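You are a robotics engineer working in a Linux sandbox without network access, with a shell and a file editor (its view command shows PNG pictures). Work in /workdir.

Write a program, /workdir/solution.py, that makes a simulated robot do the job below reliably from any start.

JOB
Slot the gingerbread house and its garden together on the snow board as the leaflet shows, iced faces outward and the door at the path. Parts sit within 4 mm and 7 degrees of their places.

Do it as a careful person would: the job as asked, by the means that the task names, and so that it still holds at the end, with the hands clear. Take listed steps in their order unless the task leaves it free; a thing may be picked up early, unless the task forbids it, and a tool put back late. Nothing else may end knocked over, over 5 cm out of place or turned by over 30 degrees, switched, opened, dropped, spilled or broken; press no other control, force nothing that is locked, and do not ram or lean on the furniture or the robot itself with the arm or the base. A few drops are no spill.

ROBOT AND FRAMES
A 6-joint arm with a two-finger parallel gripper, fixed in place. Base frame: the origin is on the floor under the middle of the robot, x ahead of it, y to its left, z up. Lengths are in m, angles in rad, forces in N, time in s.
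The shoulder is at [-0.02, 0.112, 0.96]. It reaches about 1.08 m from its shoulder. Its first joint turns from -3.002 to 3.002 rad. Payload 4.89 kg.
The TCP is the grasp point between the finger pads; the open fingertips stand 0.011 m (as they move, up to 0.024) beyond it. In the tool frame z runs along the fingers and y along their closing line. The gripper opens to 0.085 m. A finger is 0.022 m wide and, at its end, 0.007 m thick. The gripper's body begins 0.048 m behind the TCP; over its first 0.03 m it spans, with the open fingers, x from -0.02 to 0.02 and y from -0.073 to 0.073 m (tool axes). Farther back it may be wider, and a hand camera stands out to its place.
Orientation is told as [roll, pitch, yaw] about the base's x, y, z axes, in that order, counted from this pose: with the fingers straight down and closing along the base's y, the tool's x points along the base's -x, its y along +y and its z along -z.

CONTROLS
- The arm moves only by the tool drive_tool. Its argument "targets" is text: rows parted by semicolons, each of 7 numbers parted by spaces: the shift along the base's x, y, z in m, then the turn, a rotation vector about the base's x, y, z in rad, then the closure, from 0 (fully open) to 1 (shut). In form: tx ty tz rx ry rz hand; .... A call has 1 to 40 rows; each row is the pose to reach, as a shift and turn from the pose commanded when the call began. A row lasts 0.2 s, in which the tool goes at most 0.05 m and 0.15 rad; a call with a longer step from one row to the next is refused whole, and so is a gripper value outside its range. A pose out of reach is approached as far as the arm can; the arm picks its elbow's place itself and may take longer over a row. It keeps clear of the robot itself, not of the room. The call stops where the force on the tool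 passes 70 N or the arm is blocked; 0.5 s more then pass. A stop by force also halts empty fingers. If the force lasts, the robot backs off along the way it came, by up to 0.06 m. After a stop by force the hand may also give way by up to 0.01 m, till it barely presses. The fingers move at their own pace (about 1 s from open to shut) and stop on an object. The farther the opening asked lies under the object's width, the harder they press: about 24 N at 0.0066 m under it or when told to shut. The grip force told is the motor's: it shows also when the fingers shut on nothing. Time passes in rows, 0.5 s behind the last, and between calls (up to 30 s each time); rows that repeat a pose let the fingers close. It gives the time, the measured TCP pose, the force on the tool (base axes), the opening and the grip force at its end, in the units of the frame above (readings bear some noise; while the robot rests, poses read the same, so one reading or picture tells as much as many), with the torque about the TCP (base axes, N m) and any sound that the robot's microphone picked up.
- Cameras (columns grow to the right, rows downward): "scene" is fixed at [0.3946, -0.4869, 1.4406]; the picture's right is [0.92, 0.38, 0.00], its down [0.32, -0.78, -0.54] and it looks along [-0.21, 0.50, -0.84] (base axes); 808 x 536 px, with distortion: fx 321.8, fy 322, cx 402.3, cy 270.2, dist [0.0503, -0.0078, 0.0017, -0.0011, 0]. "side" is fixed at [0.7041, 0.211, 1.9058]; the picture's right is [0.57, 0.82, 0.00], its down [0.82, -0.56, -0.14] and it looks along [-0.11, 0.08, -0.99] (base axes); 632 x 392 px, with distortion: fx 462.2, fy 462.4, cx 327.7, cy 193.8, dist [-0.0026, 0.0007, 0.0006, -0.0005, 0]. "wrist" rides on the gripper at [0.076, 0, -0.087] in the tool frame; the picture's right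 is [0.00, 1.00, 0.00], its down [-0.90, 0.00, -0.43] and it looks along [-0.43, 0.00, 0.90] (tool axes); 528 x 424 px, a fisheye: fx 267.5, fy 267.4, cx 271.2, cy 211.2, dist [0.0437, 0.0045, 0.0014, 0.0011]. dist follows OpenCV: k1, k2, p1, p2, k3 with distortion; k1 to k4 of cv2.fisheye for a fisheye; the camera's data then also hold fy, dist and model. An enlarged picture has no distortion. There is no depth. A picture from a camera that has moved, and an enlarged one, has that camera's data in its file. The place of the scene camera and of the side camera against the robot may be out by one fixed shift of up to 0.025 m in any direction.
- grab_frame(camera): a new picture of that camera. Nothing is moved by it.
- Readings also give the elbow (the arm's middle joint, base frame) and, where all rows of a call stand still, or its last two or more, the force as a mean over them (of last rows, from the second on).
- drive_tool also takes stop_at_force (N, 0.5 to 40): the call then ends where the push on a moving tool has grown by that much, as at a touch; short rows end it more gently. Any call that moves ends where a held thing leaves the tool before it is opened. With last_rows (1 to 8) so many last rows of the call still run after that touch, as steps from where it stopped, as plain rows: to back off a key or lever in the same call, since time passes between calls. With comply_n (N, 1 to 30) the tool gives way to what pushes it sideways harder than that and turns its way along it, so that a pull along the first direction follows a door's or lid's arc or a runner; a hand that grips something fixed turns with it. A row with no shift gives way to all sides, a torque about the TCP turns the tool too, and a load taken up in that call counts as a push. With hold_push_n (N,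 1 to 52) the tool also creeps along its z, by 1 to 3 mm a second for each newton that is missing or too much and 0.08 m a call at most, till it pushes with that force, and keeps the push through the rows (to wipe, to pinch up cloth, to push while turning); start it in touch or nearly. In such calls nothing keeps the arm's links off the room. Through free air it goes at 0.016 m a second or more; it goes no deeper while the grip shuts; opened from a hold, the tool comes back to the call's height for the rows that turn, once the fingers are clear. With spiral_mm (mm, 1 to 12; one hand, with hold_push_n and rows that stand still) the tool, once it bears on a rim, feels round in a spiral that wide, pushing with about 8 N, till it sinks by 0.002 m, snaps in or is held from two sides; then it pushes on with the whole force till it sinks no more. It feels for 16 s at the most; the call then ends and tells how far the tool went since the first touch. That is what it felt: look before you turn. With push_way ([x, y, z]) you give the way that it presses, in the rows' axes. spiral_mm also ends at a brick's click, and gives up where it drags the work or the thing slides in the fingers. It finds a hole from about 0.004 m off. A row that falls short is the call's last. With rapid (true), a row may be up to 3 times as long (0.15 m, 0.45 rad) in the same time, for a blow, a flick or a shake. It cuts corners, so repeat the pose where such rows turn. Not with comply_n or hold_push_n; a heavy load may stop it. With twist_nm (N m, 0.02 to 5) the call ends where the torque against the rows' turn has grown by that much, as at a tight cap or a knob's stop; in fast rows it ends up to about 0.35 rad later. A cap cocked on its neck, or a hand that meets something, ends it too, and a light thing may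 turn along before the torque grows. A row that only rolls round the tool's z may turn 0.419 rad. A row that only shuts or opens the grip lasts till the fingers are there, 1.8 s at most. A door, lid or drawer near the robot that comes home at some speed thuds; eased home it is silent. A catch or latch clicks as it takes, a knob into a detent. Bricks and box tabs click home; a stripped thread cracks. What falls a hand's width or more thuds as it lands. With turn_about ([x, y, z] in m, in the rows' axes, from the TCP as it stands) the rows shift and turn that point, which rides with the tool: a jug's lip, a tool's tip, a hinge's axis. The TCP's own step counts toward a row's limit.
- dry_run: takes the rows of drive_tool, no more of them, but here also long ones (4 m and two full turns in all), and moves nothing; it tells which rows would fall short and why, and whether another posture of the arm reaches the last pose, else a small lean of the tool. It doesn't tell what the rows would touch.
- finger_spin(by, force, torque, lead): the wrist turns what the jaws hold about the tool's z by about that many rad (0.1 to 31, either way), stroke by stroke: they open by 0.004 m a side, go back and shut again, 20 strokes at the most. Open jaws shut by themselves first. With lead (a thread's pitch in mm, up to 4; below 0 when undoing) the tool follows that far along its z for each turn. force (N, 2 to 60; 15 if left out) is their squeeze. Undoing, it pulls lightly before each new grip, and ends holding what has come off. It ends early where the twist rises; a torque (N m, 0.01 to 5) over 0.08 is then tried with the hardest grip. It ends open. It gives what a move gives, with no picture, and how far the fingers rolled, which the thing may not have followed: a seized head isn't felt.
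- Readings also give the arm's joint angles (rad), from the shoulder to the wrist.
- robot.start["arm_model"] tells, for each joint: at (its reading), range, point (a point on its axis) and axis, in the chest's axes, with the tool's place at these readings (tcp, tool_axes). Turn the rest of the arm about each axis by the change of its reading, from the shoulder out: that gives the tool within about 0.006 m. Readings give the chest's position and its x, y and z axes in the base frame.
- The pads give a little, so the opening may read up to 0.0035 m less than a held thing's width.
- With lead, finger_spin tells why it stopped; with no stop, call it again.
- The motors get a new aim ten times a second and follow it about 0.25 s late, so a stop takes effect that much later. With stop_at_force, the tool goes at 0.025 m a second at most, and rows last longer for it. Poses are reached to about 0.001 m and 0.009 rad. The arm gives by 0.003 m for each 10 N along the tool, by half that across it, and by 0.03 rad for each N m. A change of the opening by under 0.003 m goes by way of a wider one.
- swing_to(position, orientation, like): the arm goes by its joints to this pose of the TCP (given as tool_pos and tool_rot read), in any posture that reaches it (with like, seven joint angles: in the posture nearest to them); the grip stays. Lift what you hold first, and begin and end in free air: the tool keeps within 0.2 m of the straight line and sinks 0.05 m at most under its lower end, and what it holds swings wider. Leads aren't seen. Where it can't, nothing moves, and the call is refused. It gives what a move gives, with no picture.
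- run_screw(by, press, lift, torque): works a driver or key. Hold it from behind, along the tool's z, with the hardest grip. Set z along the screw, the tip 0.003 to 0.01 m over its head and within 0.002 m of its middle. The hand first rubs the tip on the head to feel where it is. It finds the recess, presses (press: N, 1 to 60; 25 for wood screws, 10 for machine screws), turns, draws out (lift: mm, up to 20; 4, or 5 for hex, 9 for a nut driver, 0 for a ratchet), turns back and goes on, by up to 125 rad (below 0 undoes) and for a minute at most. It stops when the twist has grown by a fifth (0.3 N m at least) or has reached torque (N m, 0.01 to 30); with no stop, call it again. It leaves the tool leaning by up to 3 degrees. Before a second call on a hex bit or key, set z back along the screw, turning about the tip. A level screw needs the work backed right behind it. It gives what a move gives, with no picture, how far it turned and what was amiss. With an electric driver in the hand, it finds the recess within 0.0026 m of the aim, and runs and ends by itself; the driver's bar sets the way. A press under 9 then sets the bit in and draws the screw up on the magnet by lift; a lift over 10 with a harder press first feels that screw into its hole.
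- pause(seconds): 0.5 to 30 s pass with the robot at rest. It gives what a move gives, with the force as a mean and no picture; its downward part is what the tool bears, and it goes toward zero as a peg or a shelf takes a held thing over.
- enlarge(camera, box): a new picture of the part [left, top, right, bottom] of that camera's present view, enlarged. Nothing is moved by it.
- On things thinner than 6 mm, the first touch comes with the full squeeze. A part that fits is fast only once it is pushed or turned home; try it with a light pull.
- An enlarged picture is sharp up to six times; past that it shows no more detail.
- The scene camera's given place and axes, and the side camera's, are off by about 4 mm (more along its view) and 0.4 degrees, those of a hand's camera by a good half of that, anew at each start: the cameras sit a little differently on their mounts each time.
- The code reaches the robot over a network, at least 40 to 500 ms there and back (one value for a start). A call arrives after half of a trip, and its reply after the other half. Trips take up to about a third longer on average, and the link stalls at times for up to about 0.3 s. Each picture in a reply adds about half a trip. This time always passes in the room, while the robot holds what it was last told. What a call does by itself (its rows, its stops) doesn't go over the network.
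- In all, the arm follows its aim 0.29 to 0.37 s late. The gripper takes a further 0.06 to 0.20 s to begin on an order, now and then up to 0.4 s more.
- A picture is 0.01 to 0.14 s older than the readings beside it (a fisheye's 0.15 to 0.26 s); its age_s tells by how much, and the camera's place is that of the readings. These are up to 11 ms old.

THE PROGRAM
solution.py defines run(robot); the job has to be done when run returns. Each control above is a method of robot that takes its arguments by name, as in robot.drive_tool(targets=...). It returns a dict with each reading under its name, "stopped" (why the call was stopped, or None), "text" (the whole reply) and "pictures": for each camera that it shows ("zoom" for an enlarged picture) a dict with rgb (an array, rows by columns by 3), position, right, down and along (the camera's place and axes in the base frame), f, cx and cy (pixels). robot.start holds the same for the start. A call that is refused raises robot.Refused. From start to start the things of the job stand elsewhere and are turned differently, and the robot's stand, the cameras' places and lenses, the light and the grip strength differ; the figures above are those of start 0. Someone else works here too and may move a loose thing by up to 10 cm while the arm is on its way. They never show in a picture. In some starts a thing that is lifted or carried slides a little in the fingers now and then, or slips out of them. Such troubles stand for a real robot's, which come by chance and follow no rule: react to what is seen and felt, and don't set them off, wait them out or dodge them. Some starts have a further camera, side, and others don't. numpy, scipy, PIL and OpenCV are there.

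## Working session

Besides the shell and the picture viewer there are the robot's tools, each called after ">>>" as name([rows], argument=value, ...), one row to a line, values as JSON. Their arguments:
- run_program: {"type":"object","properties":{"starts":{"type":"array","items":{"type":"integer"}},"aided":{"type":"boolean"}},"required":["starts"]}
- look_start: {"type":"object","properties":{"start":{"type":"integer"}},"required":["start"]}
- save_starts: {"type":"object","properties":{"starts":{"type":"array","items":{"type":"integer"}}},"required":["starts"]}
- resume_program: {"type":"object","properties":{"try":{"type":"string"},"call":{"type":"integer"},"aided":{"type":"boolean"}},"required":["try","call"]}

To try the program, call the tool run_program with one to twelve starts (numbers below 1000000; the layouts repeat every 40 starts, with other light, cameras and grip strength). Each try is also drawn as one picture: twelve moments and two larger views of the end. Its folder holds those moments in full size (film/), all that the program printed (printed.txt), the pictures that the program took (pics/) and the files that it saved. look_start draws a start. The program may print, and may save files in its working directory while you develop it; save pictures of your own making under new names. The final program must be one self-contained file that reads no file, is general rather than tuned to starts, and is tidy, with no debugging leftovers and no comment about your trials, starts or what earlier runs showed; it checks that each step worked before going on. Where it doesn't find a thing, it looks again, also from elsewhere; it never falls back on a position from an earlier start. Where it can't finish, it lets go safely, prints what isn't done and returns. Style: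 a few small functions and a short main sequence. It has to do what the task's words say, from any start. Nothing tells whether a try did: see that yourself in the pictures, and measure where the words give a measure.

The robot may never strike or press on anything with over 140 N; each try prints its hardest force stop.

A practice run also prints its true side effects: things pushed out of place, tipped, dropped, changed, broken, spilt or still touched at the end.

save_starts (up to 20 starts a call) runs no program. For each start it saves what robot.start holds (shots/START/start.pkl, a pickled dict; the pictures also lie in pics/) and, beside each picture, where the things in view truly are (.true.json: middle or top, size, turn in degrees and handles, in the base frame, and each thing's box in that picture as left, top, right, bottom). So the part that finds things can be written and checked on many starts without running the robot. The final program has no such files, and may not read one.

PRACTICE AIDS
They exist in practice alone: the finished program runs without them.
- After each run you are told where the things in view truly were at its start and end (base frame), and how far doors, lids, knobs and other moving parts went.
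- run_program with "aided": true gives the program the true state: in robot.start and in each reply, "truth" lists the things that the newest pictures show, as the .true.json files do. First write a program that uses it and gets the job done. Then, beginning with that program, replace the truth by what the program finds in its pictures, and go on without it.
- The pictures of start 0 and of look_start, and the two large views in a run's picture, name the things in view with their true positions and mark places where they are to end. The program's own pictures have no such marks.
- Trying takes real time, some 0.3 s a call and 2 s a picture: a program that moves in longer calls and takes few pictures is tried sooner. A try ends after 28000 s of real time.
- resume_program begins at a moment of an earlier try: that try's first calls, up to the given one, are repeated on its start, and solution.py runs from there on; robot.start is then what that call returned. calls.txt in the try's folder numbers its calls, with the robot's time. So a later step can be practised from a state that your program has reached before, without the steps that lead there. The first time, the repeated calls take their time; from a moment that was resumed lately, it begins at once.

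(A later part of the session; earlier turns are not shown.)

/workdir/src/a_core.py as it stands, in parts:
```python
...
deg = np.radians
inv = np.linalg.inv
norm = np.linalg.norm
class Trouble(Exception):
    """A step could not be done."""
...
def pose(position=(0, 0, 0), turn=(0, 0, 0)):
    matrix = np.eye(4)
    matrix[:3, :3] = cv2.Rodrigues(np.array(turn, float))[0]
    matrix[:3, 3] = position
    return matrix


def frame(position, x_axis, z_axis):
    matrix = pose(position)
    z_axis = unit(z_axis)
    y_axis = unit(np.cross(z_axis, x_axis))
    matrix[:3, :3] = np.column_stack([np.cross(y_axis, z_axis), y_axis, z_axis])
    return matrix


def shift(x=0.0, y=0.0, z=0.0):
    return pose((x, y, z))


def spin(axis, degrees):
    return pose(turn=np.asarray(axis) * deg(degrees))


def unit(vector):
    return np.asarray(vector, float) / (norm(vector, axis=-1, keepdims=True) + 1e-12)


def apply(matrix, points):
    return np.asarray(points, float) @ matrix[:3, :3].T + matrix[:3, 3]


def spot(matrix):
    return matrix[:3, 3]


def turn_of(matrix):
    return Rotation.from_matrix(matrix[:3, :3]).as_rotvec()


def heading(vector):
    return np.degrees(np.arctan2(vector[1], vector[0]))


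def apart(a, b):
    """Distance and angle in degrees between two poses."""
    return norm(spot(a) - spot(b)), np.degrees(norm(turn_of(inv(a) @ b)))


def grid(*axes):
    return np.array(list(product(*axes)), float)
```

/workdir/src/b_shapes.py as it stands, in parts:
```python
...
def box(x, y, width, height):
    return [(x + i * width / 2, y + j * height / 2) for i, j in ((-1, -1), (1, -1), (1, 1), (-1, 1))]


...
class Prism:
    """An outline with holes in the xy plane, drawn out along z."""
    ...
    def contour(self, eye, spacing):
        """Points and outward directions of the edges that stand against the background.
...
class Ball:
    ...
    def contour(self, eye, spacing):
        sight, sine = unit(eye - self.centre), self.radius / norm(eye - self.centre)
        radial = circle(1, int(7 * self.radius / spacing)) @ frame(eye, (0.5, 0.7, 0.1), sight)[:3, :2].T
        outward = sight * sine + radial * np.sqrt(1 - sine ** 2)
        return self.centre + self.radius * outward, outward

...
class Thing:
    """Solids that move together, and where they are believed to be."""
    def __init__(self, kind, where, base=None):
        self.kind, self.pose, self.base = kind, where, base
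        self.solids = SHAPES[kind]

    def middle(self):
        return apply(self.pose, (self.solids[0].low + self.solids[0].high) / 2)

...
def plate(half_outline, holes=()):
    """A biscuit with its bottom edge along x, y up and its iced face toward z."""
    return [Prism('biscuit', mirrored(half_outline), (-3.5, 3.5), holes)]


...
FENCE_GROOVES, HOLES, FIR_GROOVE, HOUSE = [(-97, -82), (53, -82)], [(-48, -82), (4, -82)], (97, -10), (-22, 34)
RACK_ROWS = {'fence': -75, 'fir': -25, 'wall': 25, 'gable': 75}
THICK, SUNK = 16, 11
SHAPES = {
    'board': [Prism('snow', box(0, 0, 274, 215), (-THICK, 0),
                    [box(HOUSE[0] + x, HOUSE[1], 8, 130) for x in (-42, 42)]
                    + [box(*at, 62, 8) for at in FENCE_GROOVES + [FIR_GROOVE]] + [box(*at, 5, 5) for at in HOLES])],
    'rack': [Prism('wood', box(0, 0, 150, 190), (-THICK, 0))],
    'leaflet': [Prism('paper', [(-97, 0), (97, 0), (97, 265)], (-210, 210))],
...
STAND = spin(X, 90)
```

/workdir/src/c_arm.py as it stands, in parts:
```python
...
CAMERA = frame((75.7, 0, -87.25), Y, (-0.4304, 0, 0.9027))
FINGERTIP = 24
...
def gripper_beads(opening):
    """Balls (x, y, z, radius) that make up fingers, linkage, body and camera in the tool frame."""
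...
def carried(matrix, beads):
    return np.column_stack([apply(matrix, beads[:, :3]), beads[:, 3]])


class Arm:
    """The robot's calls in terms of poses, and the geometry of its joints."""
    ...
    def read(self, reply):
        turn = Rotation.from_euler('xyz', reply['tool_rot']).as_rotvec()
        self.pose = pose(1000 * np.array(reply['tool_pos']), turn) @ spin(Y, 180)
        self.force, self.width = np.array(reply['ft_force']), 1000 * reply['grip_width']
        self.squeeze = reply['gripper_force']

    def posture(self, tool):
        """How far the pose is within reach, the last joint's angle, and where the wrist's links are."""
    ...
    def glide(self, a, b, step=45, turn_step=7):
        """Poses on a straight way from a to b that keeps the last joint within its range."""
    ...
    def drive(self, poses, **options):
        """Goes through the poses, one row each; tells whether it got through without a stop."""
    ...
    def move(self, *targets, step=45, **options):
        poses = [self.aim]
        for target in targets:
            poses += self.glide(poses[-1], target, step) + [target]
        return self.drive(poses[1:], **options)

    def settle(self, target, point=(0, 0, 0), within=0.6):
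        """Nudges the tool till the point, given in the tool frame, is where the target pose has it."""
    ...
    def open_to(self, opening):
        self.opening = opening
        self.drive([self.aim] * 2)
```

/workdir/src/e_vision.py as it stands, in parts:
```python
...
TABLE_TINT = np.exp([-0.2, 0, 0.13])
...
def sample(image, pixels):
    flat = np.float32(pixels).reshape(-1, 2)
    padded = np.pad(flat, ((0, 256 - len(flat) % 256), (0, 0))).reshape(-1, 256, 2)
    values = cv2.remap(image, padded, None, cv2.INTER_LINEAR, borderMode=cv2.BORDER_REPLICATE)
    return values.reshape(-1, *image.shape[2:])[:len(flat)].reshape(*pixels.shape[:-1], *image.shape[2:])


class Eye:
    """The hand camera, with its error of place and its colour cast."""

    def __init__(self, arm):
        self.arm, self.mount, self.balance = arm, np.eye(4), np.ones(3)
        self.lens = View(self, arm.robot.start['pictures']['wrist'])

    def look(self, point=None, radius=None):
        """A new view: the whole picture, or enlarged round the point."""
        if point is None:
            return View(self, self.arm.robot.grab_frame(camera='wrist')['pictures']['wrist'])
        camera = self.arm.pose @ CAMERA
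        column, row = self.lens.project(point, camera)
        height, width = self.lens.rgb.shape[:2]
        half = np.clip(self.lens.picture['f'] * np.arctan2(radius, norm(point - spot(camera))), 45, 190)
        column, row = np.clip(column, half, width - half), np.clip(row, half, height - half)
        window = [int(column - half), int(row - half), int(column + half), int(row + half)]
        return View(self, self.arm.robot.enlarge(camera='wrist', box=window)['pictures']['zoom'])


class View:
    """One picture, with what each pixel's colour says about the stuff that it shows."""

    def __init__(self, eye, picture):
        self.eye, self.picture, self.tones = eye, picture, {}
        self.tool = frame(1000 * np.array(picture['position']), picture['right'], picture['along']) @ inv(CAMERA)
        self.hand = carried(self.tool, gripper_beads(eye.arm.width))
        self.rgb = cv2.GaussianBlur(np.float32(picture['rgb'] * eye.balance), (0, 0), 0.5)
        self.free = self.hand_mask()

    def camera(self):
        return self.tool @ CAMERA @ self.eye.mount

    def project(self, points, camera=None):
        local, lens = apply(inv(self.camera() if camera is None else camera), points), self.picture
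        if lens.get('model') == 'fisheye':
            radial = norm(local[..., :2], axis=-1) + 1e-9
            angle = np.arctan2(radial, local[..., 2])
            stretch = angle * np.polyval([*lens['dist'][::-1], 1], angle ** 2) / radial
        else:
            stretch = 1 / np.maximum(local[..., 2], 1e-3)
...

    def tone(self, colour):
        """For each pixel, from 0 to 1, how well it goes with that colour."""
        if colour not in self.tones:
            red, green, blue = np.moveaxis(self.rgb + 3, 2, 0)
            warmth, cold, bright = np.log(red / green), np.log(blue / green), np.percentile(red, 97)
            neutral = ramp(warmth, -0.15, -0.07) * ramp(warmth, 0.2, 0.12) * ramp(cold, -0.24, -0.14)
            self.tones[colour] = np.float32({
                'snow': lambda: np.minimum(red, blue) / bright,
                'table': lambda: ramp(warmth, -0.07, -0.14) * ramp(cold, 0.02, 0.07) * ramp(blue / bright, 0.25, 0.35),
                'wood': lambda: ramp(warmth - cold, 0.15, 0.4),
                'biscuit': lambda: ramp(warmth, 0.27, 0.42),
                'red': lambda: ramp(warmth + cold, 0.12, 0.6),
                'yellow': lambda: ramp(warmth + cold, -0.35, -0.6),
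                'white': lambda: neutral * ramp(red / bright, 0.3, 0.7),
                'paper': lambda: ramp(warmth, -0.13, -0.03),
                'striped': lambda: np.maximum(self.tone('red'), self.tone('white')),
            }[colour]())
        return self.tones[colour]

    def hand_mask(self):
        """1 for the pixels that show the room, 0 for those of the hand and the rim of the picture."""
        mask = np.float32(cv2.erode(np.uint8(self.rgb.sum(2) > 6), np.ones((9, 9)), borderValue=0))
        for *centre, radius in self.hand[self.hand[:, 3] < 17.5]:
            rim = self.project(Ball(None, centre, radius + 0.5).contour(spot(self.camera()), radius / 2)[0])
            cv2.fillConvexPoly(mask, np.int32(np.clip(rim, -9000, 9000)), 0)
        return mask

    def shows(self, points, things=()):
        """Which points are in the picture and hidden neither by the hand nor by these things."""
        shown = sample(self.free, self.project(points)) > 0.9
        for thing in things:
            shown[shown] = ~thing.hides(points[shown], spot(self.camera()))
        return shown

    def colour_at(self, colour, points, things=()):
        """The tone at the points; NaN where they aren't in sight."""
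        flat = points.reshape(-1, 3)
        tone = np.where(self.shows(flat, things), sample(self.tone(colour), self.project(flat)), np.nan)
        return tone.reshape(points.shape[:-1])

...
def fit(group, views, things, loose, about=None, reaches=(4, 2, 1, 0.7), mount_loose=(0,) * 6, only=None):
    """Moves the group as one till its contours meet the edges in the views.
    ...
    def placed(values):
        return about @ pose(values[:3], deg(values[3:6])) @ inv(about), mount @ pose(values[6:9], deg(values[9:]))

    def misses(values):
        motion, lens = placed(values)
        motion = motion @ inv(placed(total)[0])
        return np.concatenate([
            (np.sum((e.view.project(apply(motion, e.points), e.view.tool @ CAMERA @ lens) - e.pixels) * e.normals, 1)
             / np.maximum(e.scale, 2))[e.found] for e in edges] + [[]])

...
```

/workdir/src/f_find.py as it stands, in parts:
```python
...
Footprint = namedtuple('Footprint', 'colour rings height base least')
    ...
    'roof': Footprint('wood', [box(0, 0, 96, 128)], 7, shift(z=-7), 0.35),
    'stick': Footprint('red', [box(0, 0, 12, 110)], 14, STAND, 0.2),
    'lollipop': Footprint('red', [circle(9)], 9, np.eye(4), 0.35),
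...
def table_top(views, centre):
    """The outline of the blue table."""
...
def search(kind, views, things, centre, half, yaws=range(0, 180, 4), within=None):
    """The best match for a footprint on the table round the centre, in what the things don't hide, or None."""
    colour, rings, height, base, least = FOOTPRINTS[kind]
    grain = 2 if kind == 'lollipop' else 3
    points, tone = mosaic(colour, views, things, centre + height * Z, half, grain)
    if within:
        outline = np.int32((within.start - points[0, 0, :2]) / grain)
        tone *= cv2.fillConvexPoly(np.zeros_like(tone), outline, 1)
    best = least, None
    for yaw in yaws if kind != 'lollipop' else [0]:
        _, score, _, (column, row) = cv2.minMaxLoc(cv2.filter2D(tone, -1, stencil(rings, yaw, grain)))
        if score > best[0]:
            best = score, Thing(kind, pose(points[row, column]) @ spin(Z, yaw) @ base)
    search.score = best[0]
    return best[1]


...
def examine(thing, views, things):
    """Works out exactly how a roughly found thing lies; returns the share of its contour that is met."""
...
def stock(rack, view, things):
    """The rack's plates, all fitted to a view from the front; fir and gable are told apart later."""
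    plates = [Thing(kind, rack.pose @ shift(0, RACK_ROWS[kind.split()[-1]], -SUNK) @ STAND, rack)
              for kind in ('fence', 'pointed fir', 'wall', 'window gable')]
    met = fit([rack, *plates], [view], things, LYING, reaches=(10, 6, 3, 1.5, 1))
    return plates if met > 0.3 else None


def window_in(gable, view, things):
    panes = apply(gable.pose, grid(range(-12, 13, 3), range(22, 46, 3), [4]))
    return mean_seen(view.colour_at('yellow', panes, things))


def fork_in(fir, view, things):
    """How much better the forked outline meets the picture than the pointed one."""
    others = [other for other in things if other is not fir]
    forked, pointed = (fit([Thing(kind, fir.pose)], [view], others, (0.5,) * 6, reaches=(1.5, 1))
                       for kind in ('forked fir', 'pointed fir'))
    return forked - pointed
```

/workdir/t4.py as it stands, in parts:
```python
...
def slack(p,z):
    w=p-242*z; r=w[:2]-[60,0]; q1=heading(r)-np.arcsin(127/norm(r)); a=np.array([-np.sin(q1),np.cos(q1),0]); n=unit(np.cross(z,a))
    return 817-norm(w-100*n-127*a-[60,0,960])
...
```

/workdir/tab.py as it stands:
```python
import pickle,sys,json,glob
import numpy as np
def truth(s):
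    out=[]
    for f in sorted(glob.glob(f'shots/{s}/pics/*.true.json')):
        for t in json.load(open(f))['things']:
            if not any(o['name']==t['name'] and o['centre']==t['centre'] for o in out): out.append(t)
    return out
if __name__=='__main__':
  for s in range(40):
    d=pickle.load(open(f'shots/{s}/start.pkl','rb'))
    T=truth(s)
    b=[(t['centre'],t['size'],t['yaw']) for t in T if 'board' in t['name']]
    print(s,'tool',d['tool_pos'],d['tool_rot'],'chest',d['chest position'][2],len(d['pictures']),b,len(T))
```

```bash
cd /workdir && python - <<'E'
exec(open('off.py').read())
L=load('010_start9'); print(L[1][2]['text'][-700:]); print([k for k in L[1][2]]); print({k:v for k,v in L[0][2]['pictures']['scene'].items() if k!='rgb'})
E
python - <<'E'
s=open('/workdir/src/e_vision.py').read()
old=s[s.index('class Eye:'):s.index('    def tone(self')]
new='''class Eye:
    """A camera, with its error of place and its colour cast."""

    def __init__(self, arm, name):
        self.arm, self.name, self.mount, self.balance = arm, name, np.eye(4), np.ones(3)
        self.whole = View(self, arm.robot.start['pictures'][name])

    def look(self, point=None, radius=None):
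        """A new view: the whole picture, or enlarged round the point."""
        if point is None:
            return View(self, self.arm.robot.grab_frame(camera=self.name)['pictures'][self.name])
        camera = (self.arm.pose @ CAMERA if self.name == 'wrist' else self.whole.told) @ self.mount
        size = np.array(self.whole.rgb.shape[1::-1])
        half = np.clip(self.whole.picture['f'] * np.arctan2(radius, norm(point - spot(camera))), 45, 190)
        centre = np.clip(self.whole.project(point, camera), half, size - half)
        window = [int(value) for value in (*(centre - half), *(centre + half))]
        return View(self, self.arm.robot.enlarge(camera=self.name, box=window)['pictures']['zoom'])

    def adapt(self, view, points):
        """Takes the colour cast from the blue of the table among these points."""
        colours = sample(view.rgb, view.project(points))[view.colour_at('table', points) > 0.3]
        if len(colours) > 20:
            self.balance = self.balance * TABLE_TINT / np.median(colours / colours[:, 1:2], 0)


class View:
    """One picture, with what each pixel's colour says about the stuff that it shows."""

    def __init__(self, eye, picture):
        self.eye, self.picture, self.tones = eye, picture, {}
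        self.told = frame(1000 * np.array(picture['position']), picture['right'], picture['along'])
        self.tool = self.told @ inv(CAMERA) if eye.name == 'wrist' else eye.arm.pose
        self.rgb = cv2.GaussianBlur(np.float32(picture['rgb'] * eye.balance), (0, 0), 0.5)
        self.free = self.hand_mask(carried(self.tool, gripper_beads(eye.arm.width)))

    def camera(self):
        return self.told @ self.eye.mount

    def project(self, points, camera=None):
        local, lens = apply(inv(self.camera() if camera is None else camera), points), self.picture
        radial, centre = norm(local[..., :2], axis=-1) + 1e-9, np.array([lens['cx'], lens['cy']])
        spread = radial / np.maximum(local[..., 2], 1e-3)
        if lens.get('model') == 'fisheye':
            angle, centre = np.arctan2(radial, local[..., 2]), centre - 0.5
            spread = angle * np.polyval([*lens['dist'][::-1], 1], angle ** 2)
        elif lens.get('model'):
            spread = spread * np.polyval([*lens['dist'][1::-1], 1], np.minimum(spread, 2) ** 2)
        return local[..., :2] * (spread / radial)[..., None] * (lens['f'], lens.get('fy', lens['f'])) + centre

'''
s=s.replace(old,new)
old=s[s.index('    def hand_mask(self'):s.index('    def shows(self')]
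new='''    def hand_mask(self, beads):
        """1 for the pixels that show the room, 0 for those of the hand and the rim of the picture."""
        mask = np.float32(cv2.erode(np.uint8(self.rgb.sum(2) > 6), np.ones((9, 9)), borderValue=0))
        for *centre, radius in beads[beads[:, 3] < 17.5] if self.eye.name == 'wrist' else beads:
            rim = self.project(Ball(None, centre, radius + 0.7).contour(spot(self.camera()), radius / 2)[0])
            cv2.fillConvexPoly(mask, np.int32(np.clip(rim, -9000, 9000)), 0)
        return mask

'''
s=s.replace(old,new)
s=s.replace("e.view.project(apply(motion, e.points), e.view.tool @ CAMERA @ lens) - e.pixels) * e.normals, 1)","e.view.project(apply(motion, e.points), e.view.camera() @ lens) - e.pixels) * e.normals, 1)")
s=s.replace("        motion = motion @ inv(placed(total)[0])\n","        motion, lens = motion @ inv(placed(total)[0]), inv(eye.mount) @ lens\n")
open('/workdir/src/e_vision.py','w').write(s)

s=open('/workdir/src/b_shapes.py').read()
s=s.replace("        self.kind, self.pose, self.base = kind, where, base\n        self.solids = SHAPES[kind]\n","        self.kind, self.pose, self.base = kind, where, base\n        self.solids, self.lift = SHAPES[kind], 26 * Z\n")
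open('/workdir/src/b_shapes.py','w').write(s)
s=open('/workdir/src/f_find.py').read()
s=s.replace("    search.score = best[0]\n","").replace("'stick': Footprint('red', [box(0, 0, 12, 110)], 14, STAND, 0.2)","'stick': Footprint('red', [box(0, 0, 12, 110)], 14, STAND, 0.17)")
open('/workdir/src/f_find.py','w').write(s)
E
cat > src/d_plan.py <<'E'

# ---------------------------------------------------------------- planning

Grip = namedtuple('Grip', 'tool width opening cost')
Place = namedtuple('Place', 'pose lift cost')
HOVER, ROOM = 45, 12
PLATE_HOLDS = {'wall': [(0, 69), (25, 69)], 'window gable': [(0, 98), (17, 86)], 'door gable': [(0, 98), (17, 86)],
               'forked fir': [(0, 71)], 'pointed fir': [(0, 72)], 'fence': [(0, 41)]}


def plate_grips(kind):
    """Grips on the upper edge, upright or leaning in the plane of the plate."""
    for (x, y), side, lean, flip in product(PLATE_HOLDS[kind], (1, -1), range(-60, 61, 15), (0, 180)):
        if x or (side > 0 and abs(lean) < 50):
            tool = shift(side * x, y) @ spin(Z, lean) @ spin(X, 90) @ spin(Z, flip) @ shift(z=12 - FINGERTIP)
            yield Grip(tool, 7, 19, abs(lean) / 10 + x / 10)


def round_grips(centre, width, floor, leans):
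    """Grips from all sides on something round whose centre is that high over its floor, in upright axes."""
    for lean, way, yaw, aside in product(leans, (1, -1), range(0, 360, 15), (0, 5, -5)):
        sine, cosine = np.sin(deg(lean)), np.cos(deg(lean))
        depth = min((floor - 5.5 + 4 * cosine - (7 - aside) * sine) / cosine, 9) if lean else floor - 1.5
        if depth > 4 and (lean or way > 0):
            tool = spin(Z, yaw) @ spin(Y, 180 + way * lean) @ shift(way * aside, 0, depth - FINGERTIP)
            yield Grip(pose(centre) @ tool, width, width + 10, (lean / 20) ** 2 + abs(aside) / 10 + (9 - depth) / 3)


def grips(thing):
    """The ways to take hold of the thing, as poses of the tool in the thing's frame."""
    if thing.kind == 'roof':
        return list(round_grips((0, 0, 16), 16, 9, (0, 12, 22, 30, 38, 45)))
    if thing.kind == 'stick':
        return [Grip(spin(Y, way) @ spin(X, 90) @ spin(Y, lean) @ shift(z=3 - FINGERTIP), 12, 22, abs(lean))
                for way in (90, -90) for lean in (0, -8, 8)]
    if thing.kind == 'lollipop':
        upright = inv(thing.pose) @ pose(spot(thing.pose)) @ spin(Z, heading(thing.pose[:3, 2]))
        return [grip._replace(tool=upright @ grip.tool) for grip in round_grips((0, 0, 0), 18, 9, (0, 15, 28, 38, 46))]
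    return list(plate_grips(thing.kind))


class Planner:
    """Chooses grips and ways that are within reach and clear of the known things."""

    def __init__(self, arm, table):
        self.arm, self.table, self.things = arm, table, []

    def gap(self, tools, opening, load=None, spare=(), enough=ROOM):
        """The smallest gap that the arm and the load (balls in the tool frame) keep over these poses."""
        postures = [self.arm.posture(tool) for tool in tools]
        own = gripper_beads(opening) if load is None else np.vstack([gripper_beads(opening), load])
        beads = np.vstack([carried(tool, own) for tool in tools] + [posture.beads for posture in postures])
        headroom = np.min(beads[:, 2] - beads[:, 3]) - self.table
        if min(posture.slack for posture in postures) < 4 or headroom < 0:
            return -np.inf
        enough = min(enough, headroom + 3)
        for thing in self.things:
            if thing not in spare and enough > -5:
                enough = thing.gap(beads, enough)
        return enough

    def raised(self, tool, height=0):
        """The pose at that height at least, drawn in toward the shoulder as far as reach demands."""
        tool = shift(z=max(height - tool[2, 3], 0)) @ tool
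        inward = pose(unit((self.arm.shoulder - spot(tool)) * (1, 1, 0)) * 5)
        for _ in range(80):
            if self.arm.posture(tool).slack < 4:
                tool = inward @ tool
        return tool

    def way(self, a, b, opening, load=None, spare=()):
        """Waypoints from a to b, no higher than needed, or None."""
        ends = [min(self.gap([end], opening, load, spare), ROOM) - 1.5 for end in (a, b)]
        for height in np.arange(min(a[2, 3], b[2, 3]), max(a[2, 3], b[2, 3], self.table + 330) + 31, 30):
            stops = [a, self.raised(a, height), self.raised(b, height), b]
            legs = [self.arm.glide(p, q, 12) for p, q in zip(stops, stops[1:])]
            if all(self.gap(leg, opening, load, spare) >= gap for leg, gap in zip(legs, (ends[0], ROOM, ends[1]))):
                return [q for p, q in zip(stops, stops[1:-1]) if max(apart(p, q)) > 0.01 < max(apart(q, b))] + [b]
        return None

    def grip_gap(self, thing, where, grip, lift):
        """Room for coming to the thing at that place with open fingers, and for lifting it from there."""
        tool = where @ grip.tool
        gap = self.gap([tool], grip.opening, spare=[thing], enough=5)
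        if gap > 0:
            gap = min(gap, self.gap([tool @ shift(z=-back) for back in (8, 20, HOVER)], grip.opening, spare=[thing]),
                      Thing(thing.kind, where).gap(carried(tool, gripper_beads(grip.opening)), 5) + 2.5,
                      self.gap([pose(lift * share) @ tool for share in (0.5, 1)], grip.width, spare=[thing]))
        return gap

    def transfer(self, thing, places, choices):
        """The best pair of a grip and a place that can be done, or None."""
        picks = [(grip, self.grip_gap(thing, thing.pose, grip, thing.lift)) for grip in choices]
        options, best = [], (np.inf, None)
        for (grip, gap), place in product([pick for pick in picks if pick[1] > 0.5], places):
            tools = self.arm.aim, thing.pose @ grip.tool, place.pose @ grip.tool
            if tools[2][2, 2] < -0.45:
                effort = sum(3 - np.sum(p[:3, :3] * q[:3, :3]) for p, q in zip(tools, tools[1:])) / 8
                options.append((grip.cost + place.cost + max(4 - gap, 0) + effort - 4 * tools[2][2, 2] ** 2,
                                grip, place))
        for cost, grip, place in sorted(options, key=lambda option: option[0])[:600]:
            gap = self.grip_gap(thing, place.pose, grip, place.lift) if cost < best[0] else 0
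            if gap > 0.5 and cost + max(4 - gap, 0) < best[0]:
                best = cost + max(4 - gap, 0), (grip, place)
        return best[1]

E
cat > src/g_job.py <<'E'

# ---------------------------------------------------------------- the job

Step = namedtuple('Step', 'kind goal rim clear slack')
HOME = shift(*HOUSE)
STEPS = (
    [Step('wall', HOME @ spin(Z, side) @ shift(0, -42, -SUNK) @ STAND, SUNK, SUNK, (1.2, 0.7)) for side in (-90, 90)]
    + [Step(kind, HOME @ spin(Z, side) @ shift(0, -47) @ STAND, 32, 63, (1.5, 1.5))
       for kind, side in (('window gable', 180), ('door gable', 0))]
    + [Step('roof', HOME @ spin(Z, side) @ shift(z=112) @ spin(Y, 45) @ shift(48.4), 11.5, 11.5, (1.5, 1.2))
       for side in (180, 0)]
    + [Step('stick', HOME @ shift(z=120.3) @ STAND, 0, 4, (1, 1)),
       Step('forked fir', shift(*FIR_GROOVE, -SUNK) @ STAND, SUNK, SUNK, (1.2, 0.7)),
       Step('pointed fir', shift(*FIR_GROOVE) @ spin(Z, 90) @ STAND, 33, 66, (1.5, 1.5))]
    + [Step('lollipop', shift(*at, 46 - SUNK), SUNK, SUNK, (1.3, 1.3)) for at in HOLES]
    + [Step('fence', shift(*at, -SUNK) @ STAND, SUNK, SUNK, (1.2, 0.7)) for at in FENCE_GROOVES])
TURNABLE = {'stick': [spin(Y, 180)], 'forked fir': [spin(Y, 180)], 'pointed fir': [spin(Y, 180)],
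            'lollipop': [spin(Z, angle) for angle in range(15, 360, 15)]}
LOOSE_KINDS = {'roof': 2, 'stick': 1, 'lollipop': 2}
TRIES = [(0, 0), (0, 0), (0, 1), (0, -1), (1, 0), (-1, 0), (0, 0), (1, 1), (-1, -1), (-1, 1), (1, -1), (0, 2), (0, -2)]


class Job:
    def __init__(self, robot):
        self.arm = Arm(robot)
        self.wrist, self.scene = Eye(self.arm, 'wrist'), Eye(self.arm, 'scene')
        self.planner = Planner(self.arm, 740)
        self.things = self.planner.things
        self.board = self.top = self.held = self.hold = self.grip = None
        self.done = {}

    # ------------------------------------------------------------ moving

    def travel(self, target, opening=None):
        """Takes the tool, with what it holds, to the target by a free way."""
        opening = self.arm.opening if opening is None else opening
        load = carried(self.hold, self.held.beads()) if self.held else None
        way = self.planner.way(self.arm.aim, target, max(opening, self.arm.width), load, [self.held])
        if way is None:
            raise Trouble('there is no free way')
        self.arm.opening = opening
        if not self.arm.move(*way, target):
            raise Trouble('the arm was stopped on its way')

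    def go_to_see(self, point, distance, yaw=0, lean=0):
        tool = spin(Z, yaw) @ spin(Y, 180 + lean)
        camera = tool @ CAMERA
        self.travel(self.planner.raised(pose(point - distance * camera[:3, 2] - spot(camera)) @ tool), 85)

    def on_board(self, x, y, z=-THICK):
        return apply(self.board.pose, (x, y, z))

    # ------------------------------------------------------------ finding the things

    def find_board(self):
        for y in (250, 0, 500, -250):
            centre = np.array([700, y, self.planner.table])
            self.go_to_see(centre, 480, lean=5)
            self.wrist.adapt(self.wrist.look(), centre + grid(range(-200, 200, 10), range(-400, 400, 10), [0]))
            view = self.wrist.look()
            board = search('board', [view], [], centre, 450, range(-135, -44, 4))
            if board and fit([board], [view], [], (10, 10, 10, 0, 0, 4), reaches=(10, 5, 3)) > 0.5:
                self.board = board
                self.things.append(board)
                return view
        raise Trouble('the snow board was not found')

    def calibrate(self, views, reaches):
        """Finds the board's place and the hand camera's error from views of the board from several sides."""
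        met = fit([self.board], views, [], (10, 10, 10, 0, 0, 4), reaches=reaches, mount_loose=(4,) * 3 + (0.4,) * 3)
        if met < 0.6:
            raise Trouble('the views of the snow board do not agree')
        self.planner.table = self.on_board(0, 0)[2]

    def calibrate_scene(self):
        """Finds the error of the fixed camera from where it shows the board; tells whether that worked."""
        view = self.scene.look(self.on_board(0, 0), 210)
        self.scene.adapt(view, self.on_board(0, 0) + grid(range(-220, 220, 6), range(-220, 220, 6), [0]))
        seen = search('board', [view], [], self.on_board(0, 0), 260, [heading(self.board.pose[:3, 0])])
        if seen:
            self.scene.mount = inv(view.told) @ pose(spot(self.board.pose) - spot(seen.pose)) @ view.camera()
        return seen and fit([self.board], [view], self.things, (0,) * 6, reaches=(8, 5, 3, 1.5, 1, 0.7),
                            mount_loose=(15,) * 3 + (0.4,) * 3) > 0.6

    def survey(self):
        wide, close, racks = [self.find_board()], [], []
        yaw = heading(self.board.pose[:3, 0])
        for turn, lean, distance in ((0, 0, 270), (120, -25, 270), (180, 0, 270), (90, 25, 300)):
            self.go_to_see(self.on_board(0, 0, 0), distance, yaw + turn, lean)
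            close.append(self.wrist.look(self.on_board(0, 0, 0), 150))
        self.go_to_see(self.on_board(0, 130), 350, yaw + 90, 10)
        wide.append(self.wrist.look())
        self.calibrate(close, (8, 5, 3, 1.5, 1))
        for side in (1, -1):
            self.go_to_see(self.on_board(side * 420, 40), 400, yaw + 90, 10)
            wide.append(self.wrist.look())
            rack = search('rack', wide, self.things, self.on_board(side * 260, 0), 220, yaw + np.arange(-32, 33, 4))
            if rack is None:
                raise Trouble('a rack was not found')
            self.go_to_see(spot(rack.pose), 300, yaw + 90)
            wide.append(self.wrist.look())
            racks.append((rack, self.wrist.look(apply(rack.pose, (0, 20, 20)), 130)))
        self.calibrate(close + wide, (2, 1, 0.7))
        self.take_stock(racks)
        self.top = table_top(wide, self.on_board(0, 0))
        leaflet = search('leaflet', wide, self.things, self.on_board(0, 260), 330, yaw + np.arange(-24, 25, 3))
        self.things += [leaflet] if leaflet else []
        self.find_loose(wide, self.on_board(0, 0), 660)
        self.scene_works = self.calibrate_scene()

    def take_stock(self, racks):
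        """Adds the racks with their plates, and tells the gables apart and the fir halves."""
        firs, gables = [], []
        for rack, view in racks:
            rack.pose[2, 3] = self.board.pose[2, 3]
            plates = stock(rack, view, self.things)
            if plates is None:
                raise Trouble('the plates in a rack were not recognised')
            self.things += [rack, *plates]
            firs.append((fork_in(plates[1], view, self.things), plates[1]))
            gables.append((-window_in(plates[3], view, self.things), plates[3]))
        for kind, pair in (('forked fir', firs), ('door gable', gables)):
            thing = max(pair, key=lambda entry: entry[0])[1]
            thing.kind, thing.solids = kind, SHAPES[kind]

    def find_loose(self, views, centre, half):
        """Adds those of the roofs, the stick and the lollipops that are still missing and show in the views."""
        for kind, count in LOOSE_KINDS.items():
            for _ in range(count - sum(thing.kind == kind for thing in self.things)):
                thing = search(kind, views, self.things, centre, half, within=self.top)
                if thing and examine(thing, views, self.things) > 0.15:
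                    self.things.append(thing)
                    if kind == 'stick' and not any(other.kind == 'rest' for other in self.things):
                        under = spot(thing.pose) * (1, 1, 0) + Z * self.planner.table
                        self.things.append(Thing('rest', frame(under, thing.pose[:3, 2], Z)))

    def look_for(self, kind, near):
        """Looks round the place, then over the whole table, till all things of that kind are known."""
        stations = [(near, 300, 0), (near, 300, 70), (near, 300, -70)]
        stations += [(self.on_board(x, 60), 380, turn) for turn in (0, 60) for x in (420, 210, 0, -210, -420)]
        for centre, distance, turn in stations:
            if sum(thing.kind == kind for thing in self.things) == LOOSE_KINDS[kind]:
                return
            try:
                self.go_to_see(centre, distance, heading(centre) + turn, 10)
            except Trouble:
                continue
            self.find_loose([self.wrist.look()], centre * (1, 1, 0) + Z * self.planner.table, 300)

    # ------------------------------------------------------------ choosing

    def places(self, step):
        goal = self.board.pose @ step.goal
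        up = goal[:3, 2] if step.kind == 'roof' else Z
        return [Place(goal @ turn, up * (step.clear + 14), 0) for turn in [np.eye(4)] + TURNABLE.get(step.kind, [])]

    def direct(self, thing, step):
        """A grip that serves from where the thing is to its place in the step, with that place; or None."""
        choices = grips(thing)
        if thing.kind == 'lollipop':
            choices = [grip._replace(cost=grip.cost + 3 * abs(grip.tool[2, 1]))
                       for grip in choices if grip.tool[2, 0] < -0.4]
        return self.planner.transfer(thing, self.places(step), choices)

    def detour(self, thing, step):
        """A grip and a free place on the table from where the thing can go on to its place; or None."""
        height, resting = (9, spin(Y, 81)) if thing.kind == 'lollipop' else (0, np.eye(4))
        others = [other for other in self.things if other is not thing]
        spots = sorted(grid(range(-480, 481, 40), range(-168, 200, 40)), key=lambda at: norm(at - (0, -168)))
        spots = [at for at in spots if self.top.distance(self.on_board(*at)[None])[0] < -35]
        useful = []
        for at, yaw in product(spots, (-90, 90, 0, 180, -45, -135)):
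            parked = Thing(thing.kind, self.board.pose @ shift(*at, height - THICK) @ spin(Z, yaw) @ resting)
            beads = carried(parked.pose, parked.beads())
            if min(other.gap(beads, 10) for other in others) < 10 or len(useful) > 30:
                continue
            useful.append(parked)
            plan = self.planner.transfer(thing, [Place(parked.pose, parked.lift, 0)], grips(thing))
            where, thing.pose = thing.pose, parked.pose
            onward = plan and self.direct(thing, step)
            thing.pose = where
            if onward:
                return plan
        return None

    # ------------------------------------------------------------ handling

    def check_place(self, thing):
        """Refines the thing's pose from where the hand is now; tells whether the thing is still there."""
        focus = apply(self.arm.pose, (15, 0, HOVER + 25))
        view = self.wrist.look(focus, 50 if thing.kind == 'lollipop' else 90)
        if thing.base is None:
            views = [view] + ([self.scene.look(thing.middle(), 100)] if self.scene_works else [])
            return examine(thing, views[:1], self.things) > 0.4
        group = [other for other in self.things if thing.base in (other, other.base)]
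        fit(group, [view], self.things, (1.5, 1.5, 0.5, 0, 0, 0.5), thing.base.pose, (3, 1.5, 1))
        return fit([thing], [view], self.things, (0.7, 0.2, 0.7, 0.5, 0.1, 0.5), reaches=(2, 1, 0.7)) > 0.3

    def close_on(self, thing, grip):
        """Shuts the fingers with a squeeze that suits the thing; tells whether they hold it."""
        fragile = 'fir' in thing.kind
        self.arm.open_to(grip.width - (0.9 if fragile else 4))
        for _ in range(3):
            if fragile and self.arm.squeeze < 1.5:
                self.arm.open_to(self.arm.opening - 0.35)
        return self.holds(grip)

    def holds(self, grip):
        return self.arm.squeeze > 0.7 and -2.5 < self.arm.width - grip.width < 2

    def pick(self, thing, grip):
        """Takes the thing and lifts it clear; tells whether that worked."""
        expected = thing.pose @ grip.tool
        self.travel(expected @ shift(z=-HOVER), grip.opening)
        if not self.check_place(thing):
            self.lost(thing)
            return False
        tool = thing.pose @ grip.tool
        if thing.kind == 'lollipop':
            tool = pose(spot(thing.pose) - apply(expected, spot(inv(grip.tool)))) @ expected
        if apart(tool, expected)[0] > 5 or apart(thing.pose @ grip.tool, expected)[1] > 8:
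            return False
        self.arm.move(tool @ shift(z=-FINGERTIP), step=15)
        self.arm.settle(tool @ shift(z=-FINGERTIP), within=1)
        if self.arm.move(tool, step=5, stop_at_force=8):
            self.arm.settle(tool, within=0.9)
            if self.close_on(thing, grip):
                miss = inv(self.arm.pose) @ tool
                self.hold = pose(spot(miss) * (1, 0, 1), turn_of(miss) * Y) @ inv(tool) @ thing.pose
                self.held, self.grip = thing, grip
                self.arm.move(pose(thing.lift) @ tool, step=6)
                return True
        self.arm.open_to(grip.opening)
        self.arm.move(tool @ shift(z=-HOVER), step=10)
        return False

    def lost(self, thing):
        if thing.kind not in LOOSE_KINDS:
            raise Trouble('the %s is not where it was' % thing.kind)
        self.things.remove(thing)
        self.look_for(thing.kind, thing.middle())

    def check_hold(self):
        """Measures how the thing sits in the fingers now."""
        thing = self.held
        if not self.holds(self.grip):
            raise Trouble('the %s has left the fingers' % thing.kind)
        thing.pose = self.arm.pose @ self.hold
        views = [self.wrist.look(apply(self.arm.pose, (20, 0, 50)), 50 if thing.kind == 'lollipop' else 80)]
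        views += [self.scene.look(thing.middle(), 100)] if self.scene_works else []
        tool = views[0].tool
        thing.pose = tool @ self.hold
        others = [other for other in self.things if other is not thing]
        wobble = 2 if thing.kind in ('roof', 'lollipop') else 0.3
        fit([thing], views, others, (2, 0.3, 2, wobble, 2, wobble), tool @ shift(z=12), (3, 1.5, 1, 0.7))
        self.hold = inv(tool) @ thing.pose

    def lower(self, seat, up, heights, force):
        """Lowers the held thing through these heights over its seat; tells whether it met nothing."""
        before = self.arm.force
        rows = [pose(up * height) @ seat @ inv(self.hold) for height in [*heights, heights[-1], heights[-1]]]
        return self.arm.drive(rows, stop_at_force=2 * force) and (self.arm.force - before) @ up < force

    def insert(self, step, place):
        """Feels the held thing into its place; tells whether it sits there."""
        thing, up = self.held, unit(place.lift)
        force = 1.5 if 'fir' in thing.kind else 2.5
        lead = (0, 0, -46) if thing.kind == 'lollipop' else (0, 0, 0)
        for offset in TRIES:
            along = place.pose[:3, 0]
            aside = offset[0] * step.slack[0] * along + offset[1] * step.slack[1] * np.cross(up, along)
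            seat = pose(aside) @ place.pose
            above = pose(up * (step.clear + 3)) @ seat @ inv(self.hold)
            self.arm.move(above, step=10)
            self.arm.settle(above, apply(self.hold, lead), 0.4)
            heights = [*np.arange(step.clear + 2, step.clear - 3, -1), *np.arange(step.clear - 3, step.rim + 3, -4),
                       *np.arange(min(step.rim + 3, step.clear - 3), max(step.rim - 4, 0), -1)]
            entered = not step.rim or self.lower(seat, up, heights, force)
            if entered:
                self.lower(seat, up, [*np.arange(step.rim - 4, 3, -3), 3, 2, 1, 0.2], 2 * force)
                self.check_hold()
                if self.sits(thing, place.pose, 2):
                    return True
            self.arm.move(pose(place.lift) @ seat @ inv(self.hold), step=8)
            self.check_hold()
        return False

    def sits(self, thing, goal, within):
        distance, angle = apart(thing.pose, goal)
        if thing.kind in ('lollipop', 'stick'):
            angle = np.degrees(np.arccos(min(abs(thing.pose[:3, 2] @ goal[:3, 2]), 1)))
        return distance < within and angle < 1.7 * within

    def let_go(self, place):
        thing, self.held = self.held, None
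        thing.pose, thing.lift = self.arm.pose @ self.hold, place.lift
        self.arm.open_to(self.grip.opening)
        self.arm.move(self.arm.aim @ shift(z=-HOVER), step=12)

    def carry(self, place):
        self.travel(pose(place.lift) @ place.pose @ inv(self.hold))
        self.check_hold()

    def park(self, thing, step):
        """Lays the thing down where it can be taken with a better grip."""
        plan = self.detour(thing, step)
        if plan is None:
            raise Trouble('the %s cannot be taken where it lies' % thing.kind)
        if self.pick(thing, plan[0]):
            self.carry(plan[1])
            self.arm.move(shift(z=5) @ plan[1].pose @ inv(self.hold), step=10)
            self.lower(plan[1].pose, Z, np.arange(4, -0.1, -1), 2.5)
            self.let_go(plan[1])

    def candidates(self, step):
        """The unplaced things for this step, those on its side of the board first."""
        if step.kind in LOOSE_KINDS:
            self.look_for(step.kind, self.on_board(0, 0))
        found = [thing for thing in self.things if thing.kind == step.kind and thing not in self.done.values()]
        if not found:
            raise Trouble('no %s was found' % step.kind)
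        return sorted(found, key=lambda thing: apply(inv(self.board.pose), thing.middle())[0])

    def do(self, number):
        step = STEPS[number]
        for _ in range(8):
            thing = self.candidates(step)[0]
            plan = self.direct(thing, step)
            if plan is None:
                self.park(thing, step)
            elif self.pick(thing, plan[0]):
                self.carry(plan[1])
                if not self.insert(step, plan[1]):
                    raise Trouble('the %s does not go into its place' % step.kind)
                self.let_go(plan[1])
                thing.base = self.board
                view = self.wrist.look(apply(self.arm.pose, (15, 0, HOVER + 25)), 90)
                met = fit([thing], [view], self.things, (1, 1, 1, 1, 1, 1), reaches=(3, 1.5, 1))
                if met > 0.3 and self.sits(thing, plan[1].pose, 3):
                    self.done[number] = thing
                    return
        raise Trouble('the %s could not be put in its place' % step.kind)


def run(robot):
    job = Job(robot)
    try:
        job.survey()
        for number in range(len(STEPS)):
            job.do(number)
    except Trouble as trouble:
        print('Stopped:', trouble)
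E
cat > t9.py <<'E'
# planner feasibility on the true layouts
exec(open('off.py').read())
from tab import truth
def world(s):
    class R: start=pickle.load(open(f'shots/{s}/start.pkl','rb'))
    job=Job(R); T=truth(s); th=job.things
    C=lambda t:np.array(t['centre'])*1e3
    for w in [t for t in T if 'wall' in t['name']]:
        P=pose(C(w)*(1,1,0)+Z*756)@spin(Z,w['yaw'])@shift(0,-25); rack=Thing('rack',P); th.append(rack)
    ys=sorted(th,key=lambda r:r.pose[1,3])
    B=np.mean([spot(r.pose) for r in th],0); b=[t for t in T if 'board' in t['name']]
    B=C(b[0]) if b else np.array([round((B[0]-25-40)/50)*50+40,round(B[1]/50)*50,0])
    job.board=Thing('board',shift(B[0],B[1],756)@spin(Z,-90)); 
    for r,ks in zip(ys,(('pointed fir','window gable'),('forked fir','door gable'))):
        th+=[Thing(k,r.pose@shift(0,RACK_ROWS[k.split()[-1]],-11)@STAND,r) for k in ('fence','wall')+ks]
    th.append(job.board); th.append(Thing('leaflet',job.board.pose@shift(0,107+75+97,-16)@spin(Z,90)@STAND))
    for t in T:
        if 'roof' in t['name']: th.append(Thing('roof',pose(C(t)-12*Z)@spin(Z,t['yaw'])))
        if 'pepper' in t['name']:
            th.append(Thing('stick',pose(C(t))@spin(Z,t['yaw']+90)@STAND)); th.append(Thing('rest',pose(C(t)-14*Z)@spin(Z,t['yaw'])))
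        if 'lolli' in t['name']:
            p=pose(C(t))@spin(Z,t['yaw']-90)@spin(Y,t['tilt'])@shift(z=18.5); p[2,3]=max(p[2,3],749); th.append(Thing('lollipop',p))
    job.top=Prism('t',box(B[0]+90,B[1],600,1200),(0,2000))
    job.arm.aim=shift(600,250,1050)@spin(Y,180)
    return job
def lean(tool): return np.degrees(np.arccos(-tool[2,2].clip(-1,1)))
if __name__=='__main__':
  for s in map(int,sys.argv[1:]):
    job=world(s); out=[]; t0=time.time()
    for n,step in enumerate(STEPS):
        th=job.candidates(step)[0]; txt=step.kind[:4]
        for k in range(2):
            plan=job.direct(th,step); fin=plan is not None
            if not fin and th.kind in('roof','lollipop'): plan=job.detour(th,step); txt+='*'
            if plan is None: txt+=' NONE'; th.pose=job.places(step)[0].pose; break
            g,p=plan; a=th.pose@g.tool; b=p.pose@g.tool
            w1=job.planner.way(job.arm.aim,a@shift(z=-HOVER),g.opening); w2=job.planner.way(pose(th.lift)@a,pose(p.lift)@b,g.width,carried(inv(g.tool),th.beads()),[th])
            txt+=' %.0f>%.0f'%(lean(a),lean(b))+('' if w1 else ' NOWAY1')+('' if w2 else ' NOWAY2')
            th.pose=p.pose; job.arm.aim=b@shift(z=-HOVER)
            if fin: break
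        job.done[n]=th
        if not txt.endswith(' 0>0'): out.append(txt)
    print(s,' | '.join(out),'%.0fs'%(time.time()-t0),flush=True)
E
(python t9.py $(seq 0 2 12) > o1.txt 2>&1 & python t9.py $(seq 1 2 13) > o2.txt 2>&1; wait); cat o1.txt o2.txt
```

```text
time_s: 3.0
tool_pos: [0.6187, 0.2508, 1.1014]
tool_rot: [-0.004, -0.002, -0.002]
ft_force: [-0.7, -0.3, 0.4]
ft_torque: [0.03, 0.01, -0.03]
grip_width: 0.0851
gripper_force: 0.1
joint angles: [0.202, 0.253, 0.0, 1.389, 1.644, 1.574, 0.204]
elbow: [0.1657, 0.0278, 1.3707]
joints allow a turn about the tool's z of: [2.793, -3.142]
chest position: [-0.0001, 0.0001, 0.9601]
chest axes: [[1.0, 0.0001, 0.0], [-0.0001, 1.0, 0.0], [0.0, 0.0, 1.0]]
['stopped', 'text', 'time_s', 'tool_pos', 'tool_rot', 'ft_force', 'ft_torque', 'grip_width', 'gripper_force', 'joint angles', 'elbow', "joints allow a turn about the tool's z of", 'chest position', 'chest axes', 'truth', 'pictures']
{'position': array([0.07, 0.65, 1.29]), 'right': array([-0.2 , -0.98,  0.  ]), 'down': array([-0.62,  0.12, -0.78]), 'along': array([ 0.76, -0.15, -0.63]), 'f': 364.6, 'cx': 402.3, 'cy': 270.2, 'fy': 364.9, 'dist': array([ 0.05, -0.01,  0.  , -0.  ,  0.  ]), 'model': 'radial', 'age_s': 0.027, 'file': '/workdir/runs/010_start9/pics/000_scene.png'}
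0 roof 12>34 | roof 0>45 | poin NONE | loll 28>53 | loll* NONE 25s
2 roof 0>45 | roof 0>45 | poin NONE | loll 28>53 | loll 28>53 18s
4 door 15>15 | roof 38>39 | roof 0>45 | poin NONE | loll 38>45 | loll* NONE 26s
6 roof 0>45 | roof 0>45 | poin NONE | loll 28>53 | loll 28>53 12s
8 roof* 38>38 0>45 | roof 0>45 | stic 8>8 | poin NONE | loll 28>53 | loll 28>53 19s
10 roof 12>43 | roof 0>45 | poin NONE | loll* NONE | loll* NONE 54s
12 roof* 12>12 0>45 | roof 0>45 | poin NONE | loll* NONE | loll* NONE 60s
1 door 15>15 | roof 22>28 | roof 0>45 | poin NONE | loll* NONE | loll 28>53 27s
3 roof 12>46 | roof 0>45 | poin NONE | loll* NONE | loll 28>53 23s
5 roof 12>43 | roof 0>45 | poin NONE | loll* NONE | loll 28>53 26s
7 roof 0>45 | roof 12>33 | poin NONE | loll 28>53 | loll 28>53 15s
9 roof 0>45 | roof 0>45 | poin NONE | loll 28>54 | loll 28>53 14s
11 roof 0>45 | roof 0>45 | poin NONE | loll 28>53 | loll 28>53 14s
13 roof 30>30 | roof 0>45 | poin NONE | loll 28>54 | loll 28>53 13s
```

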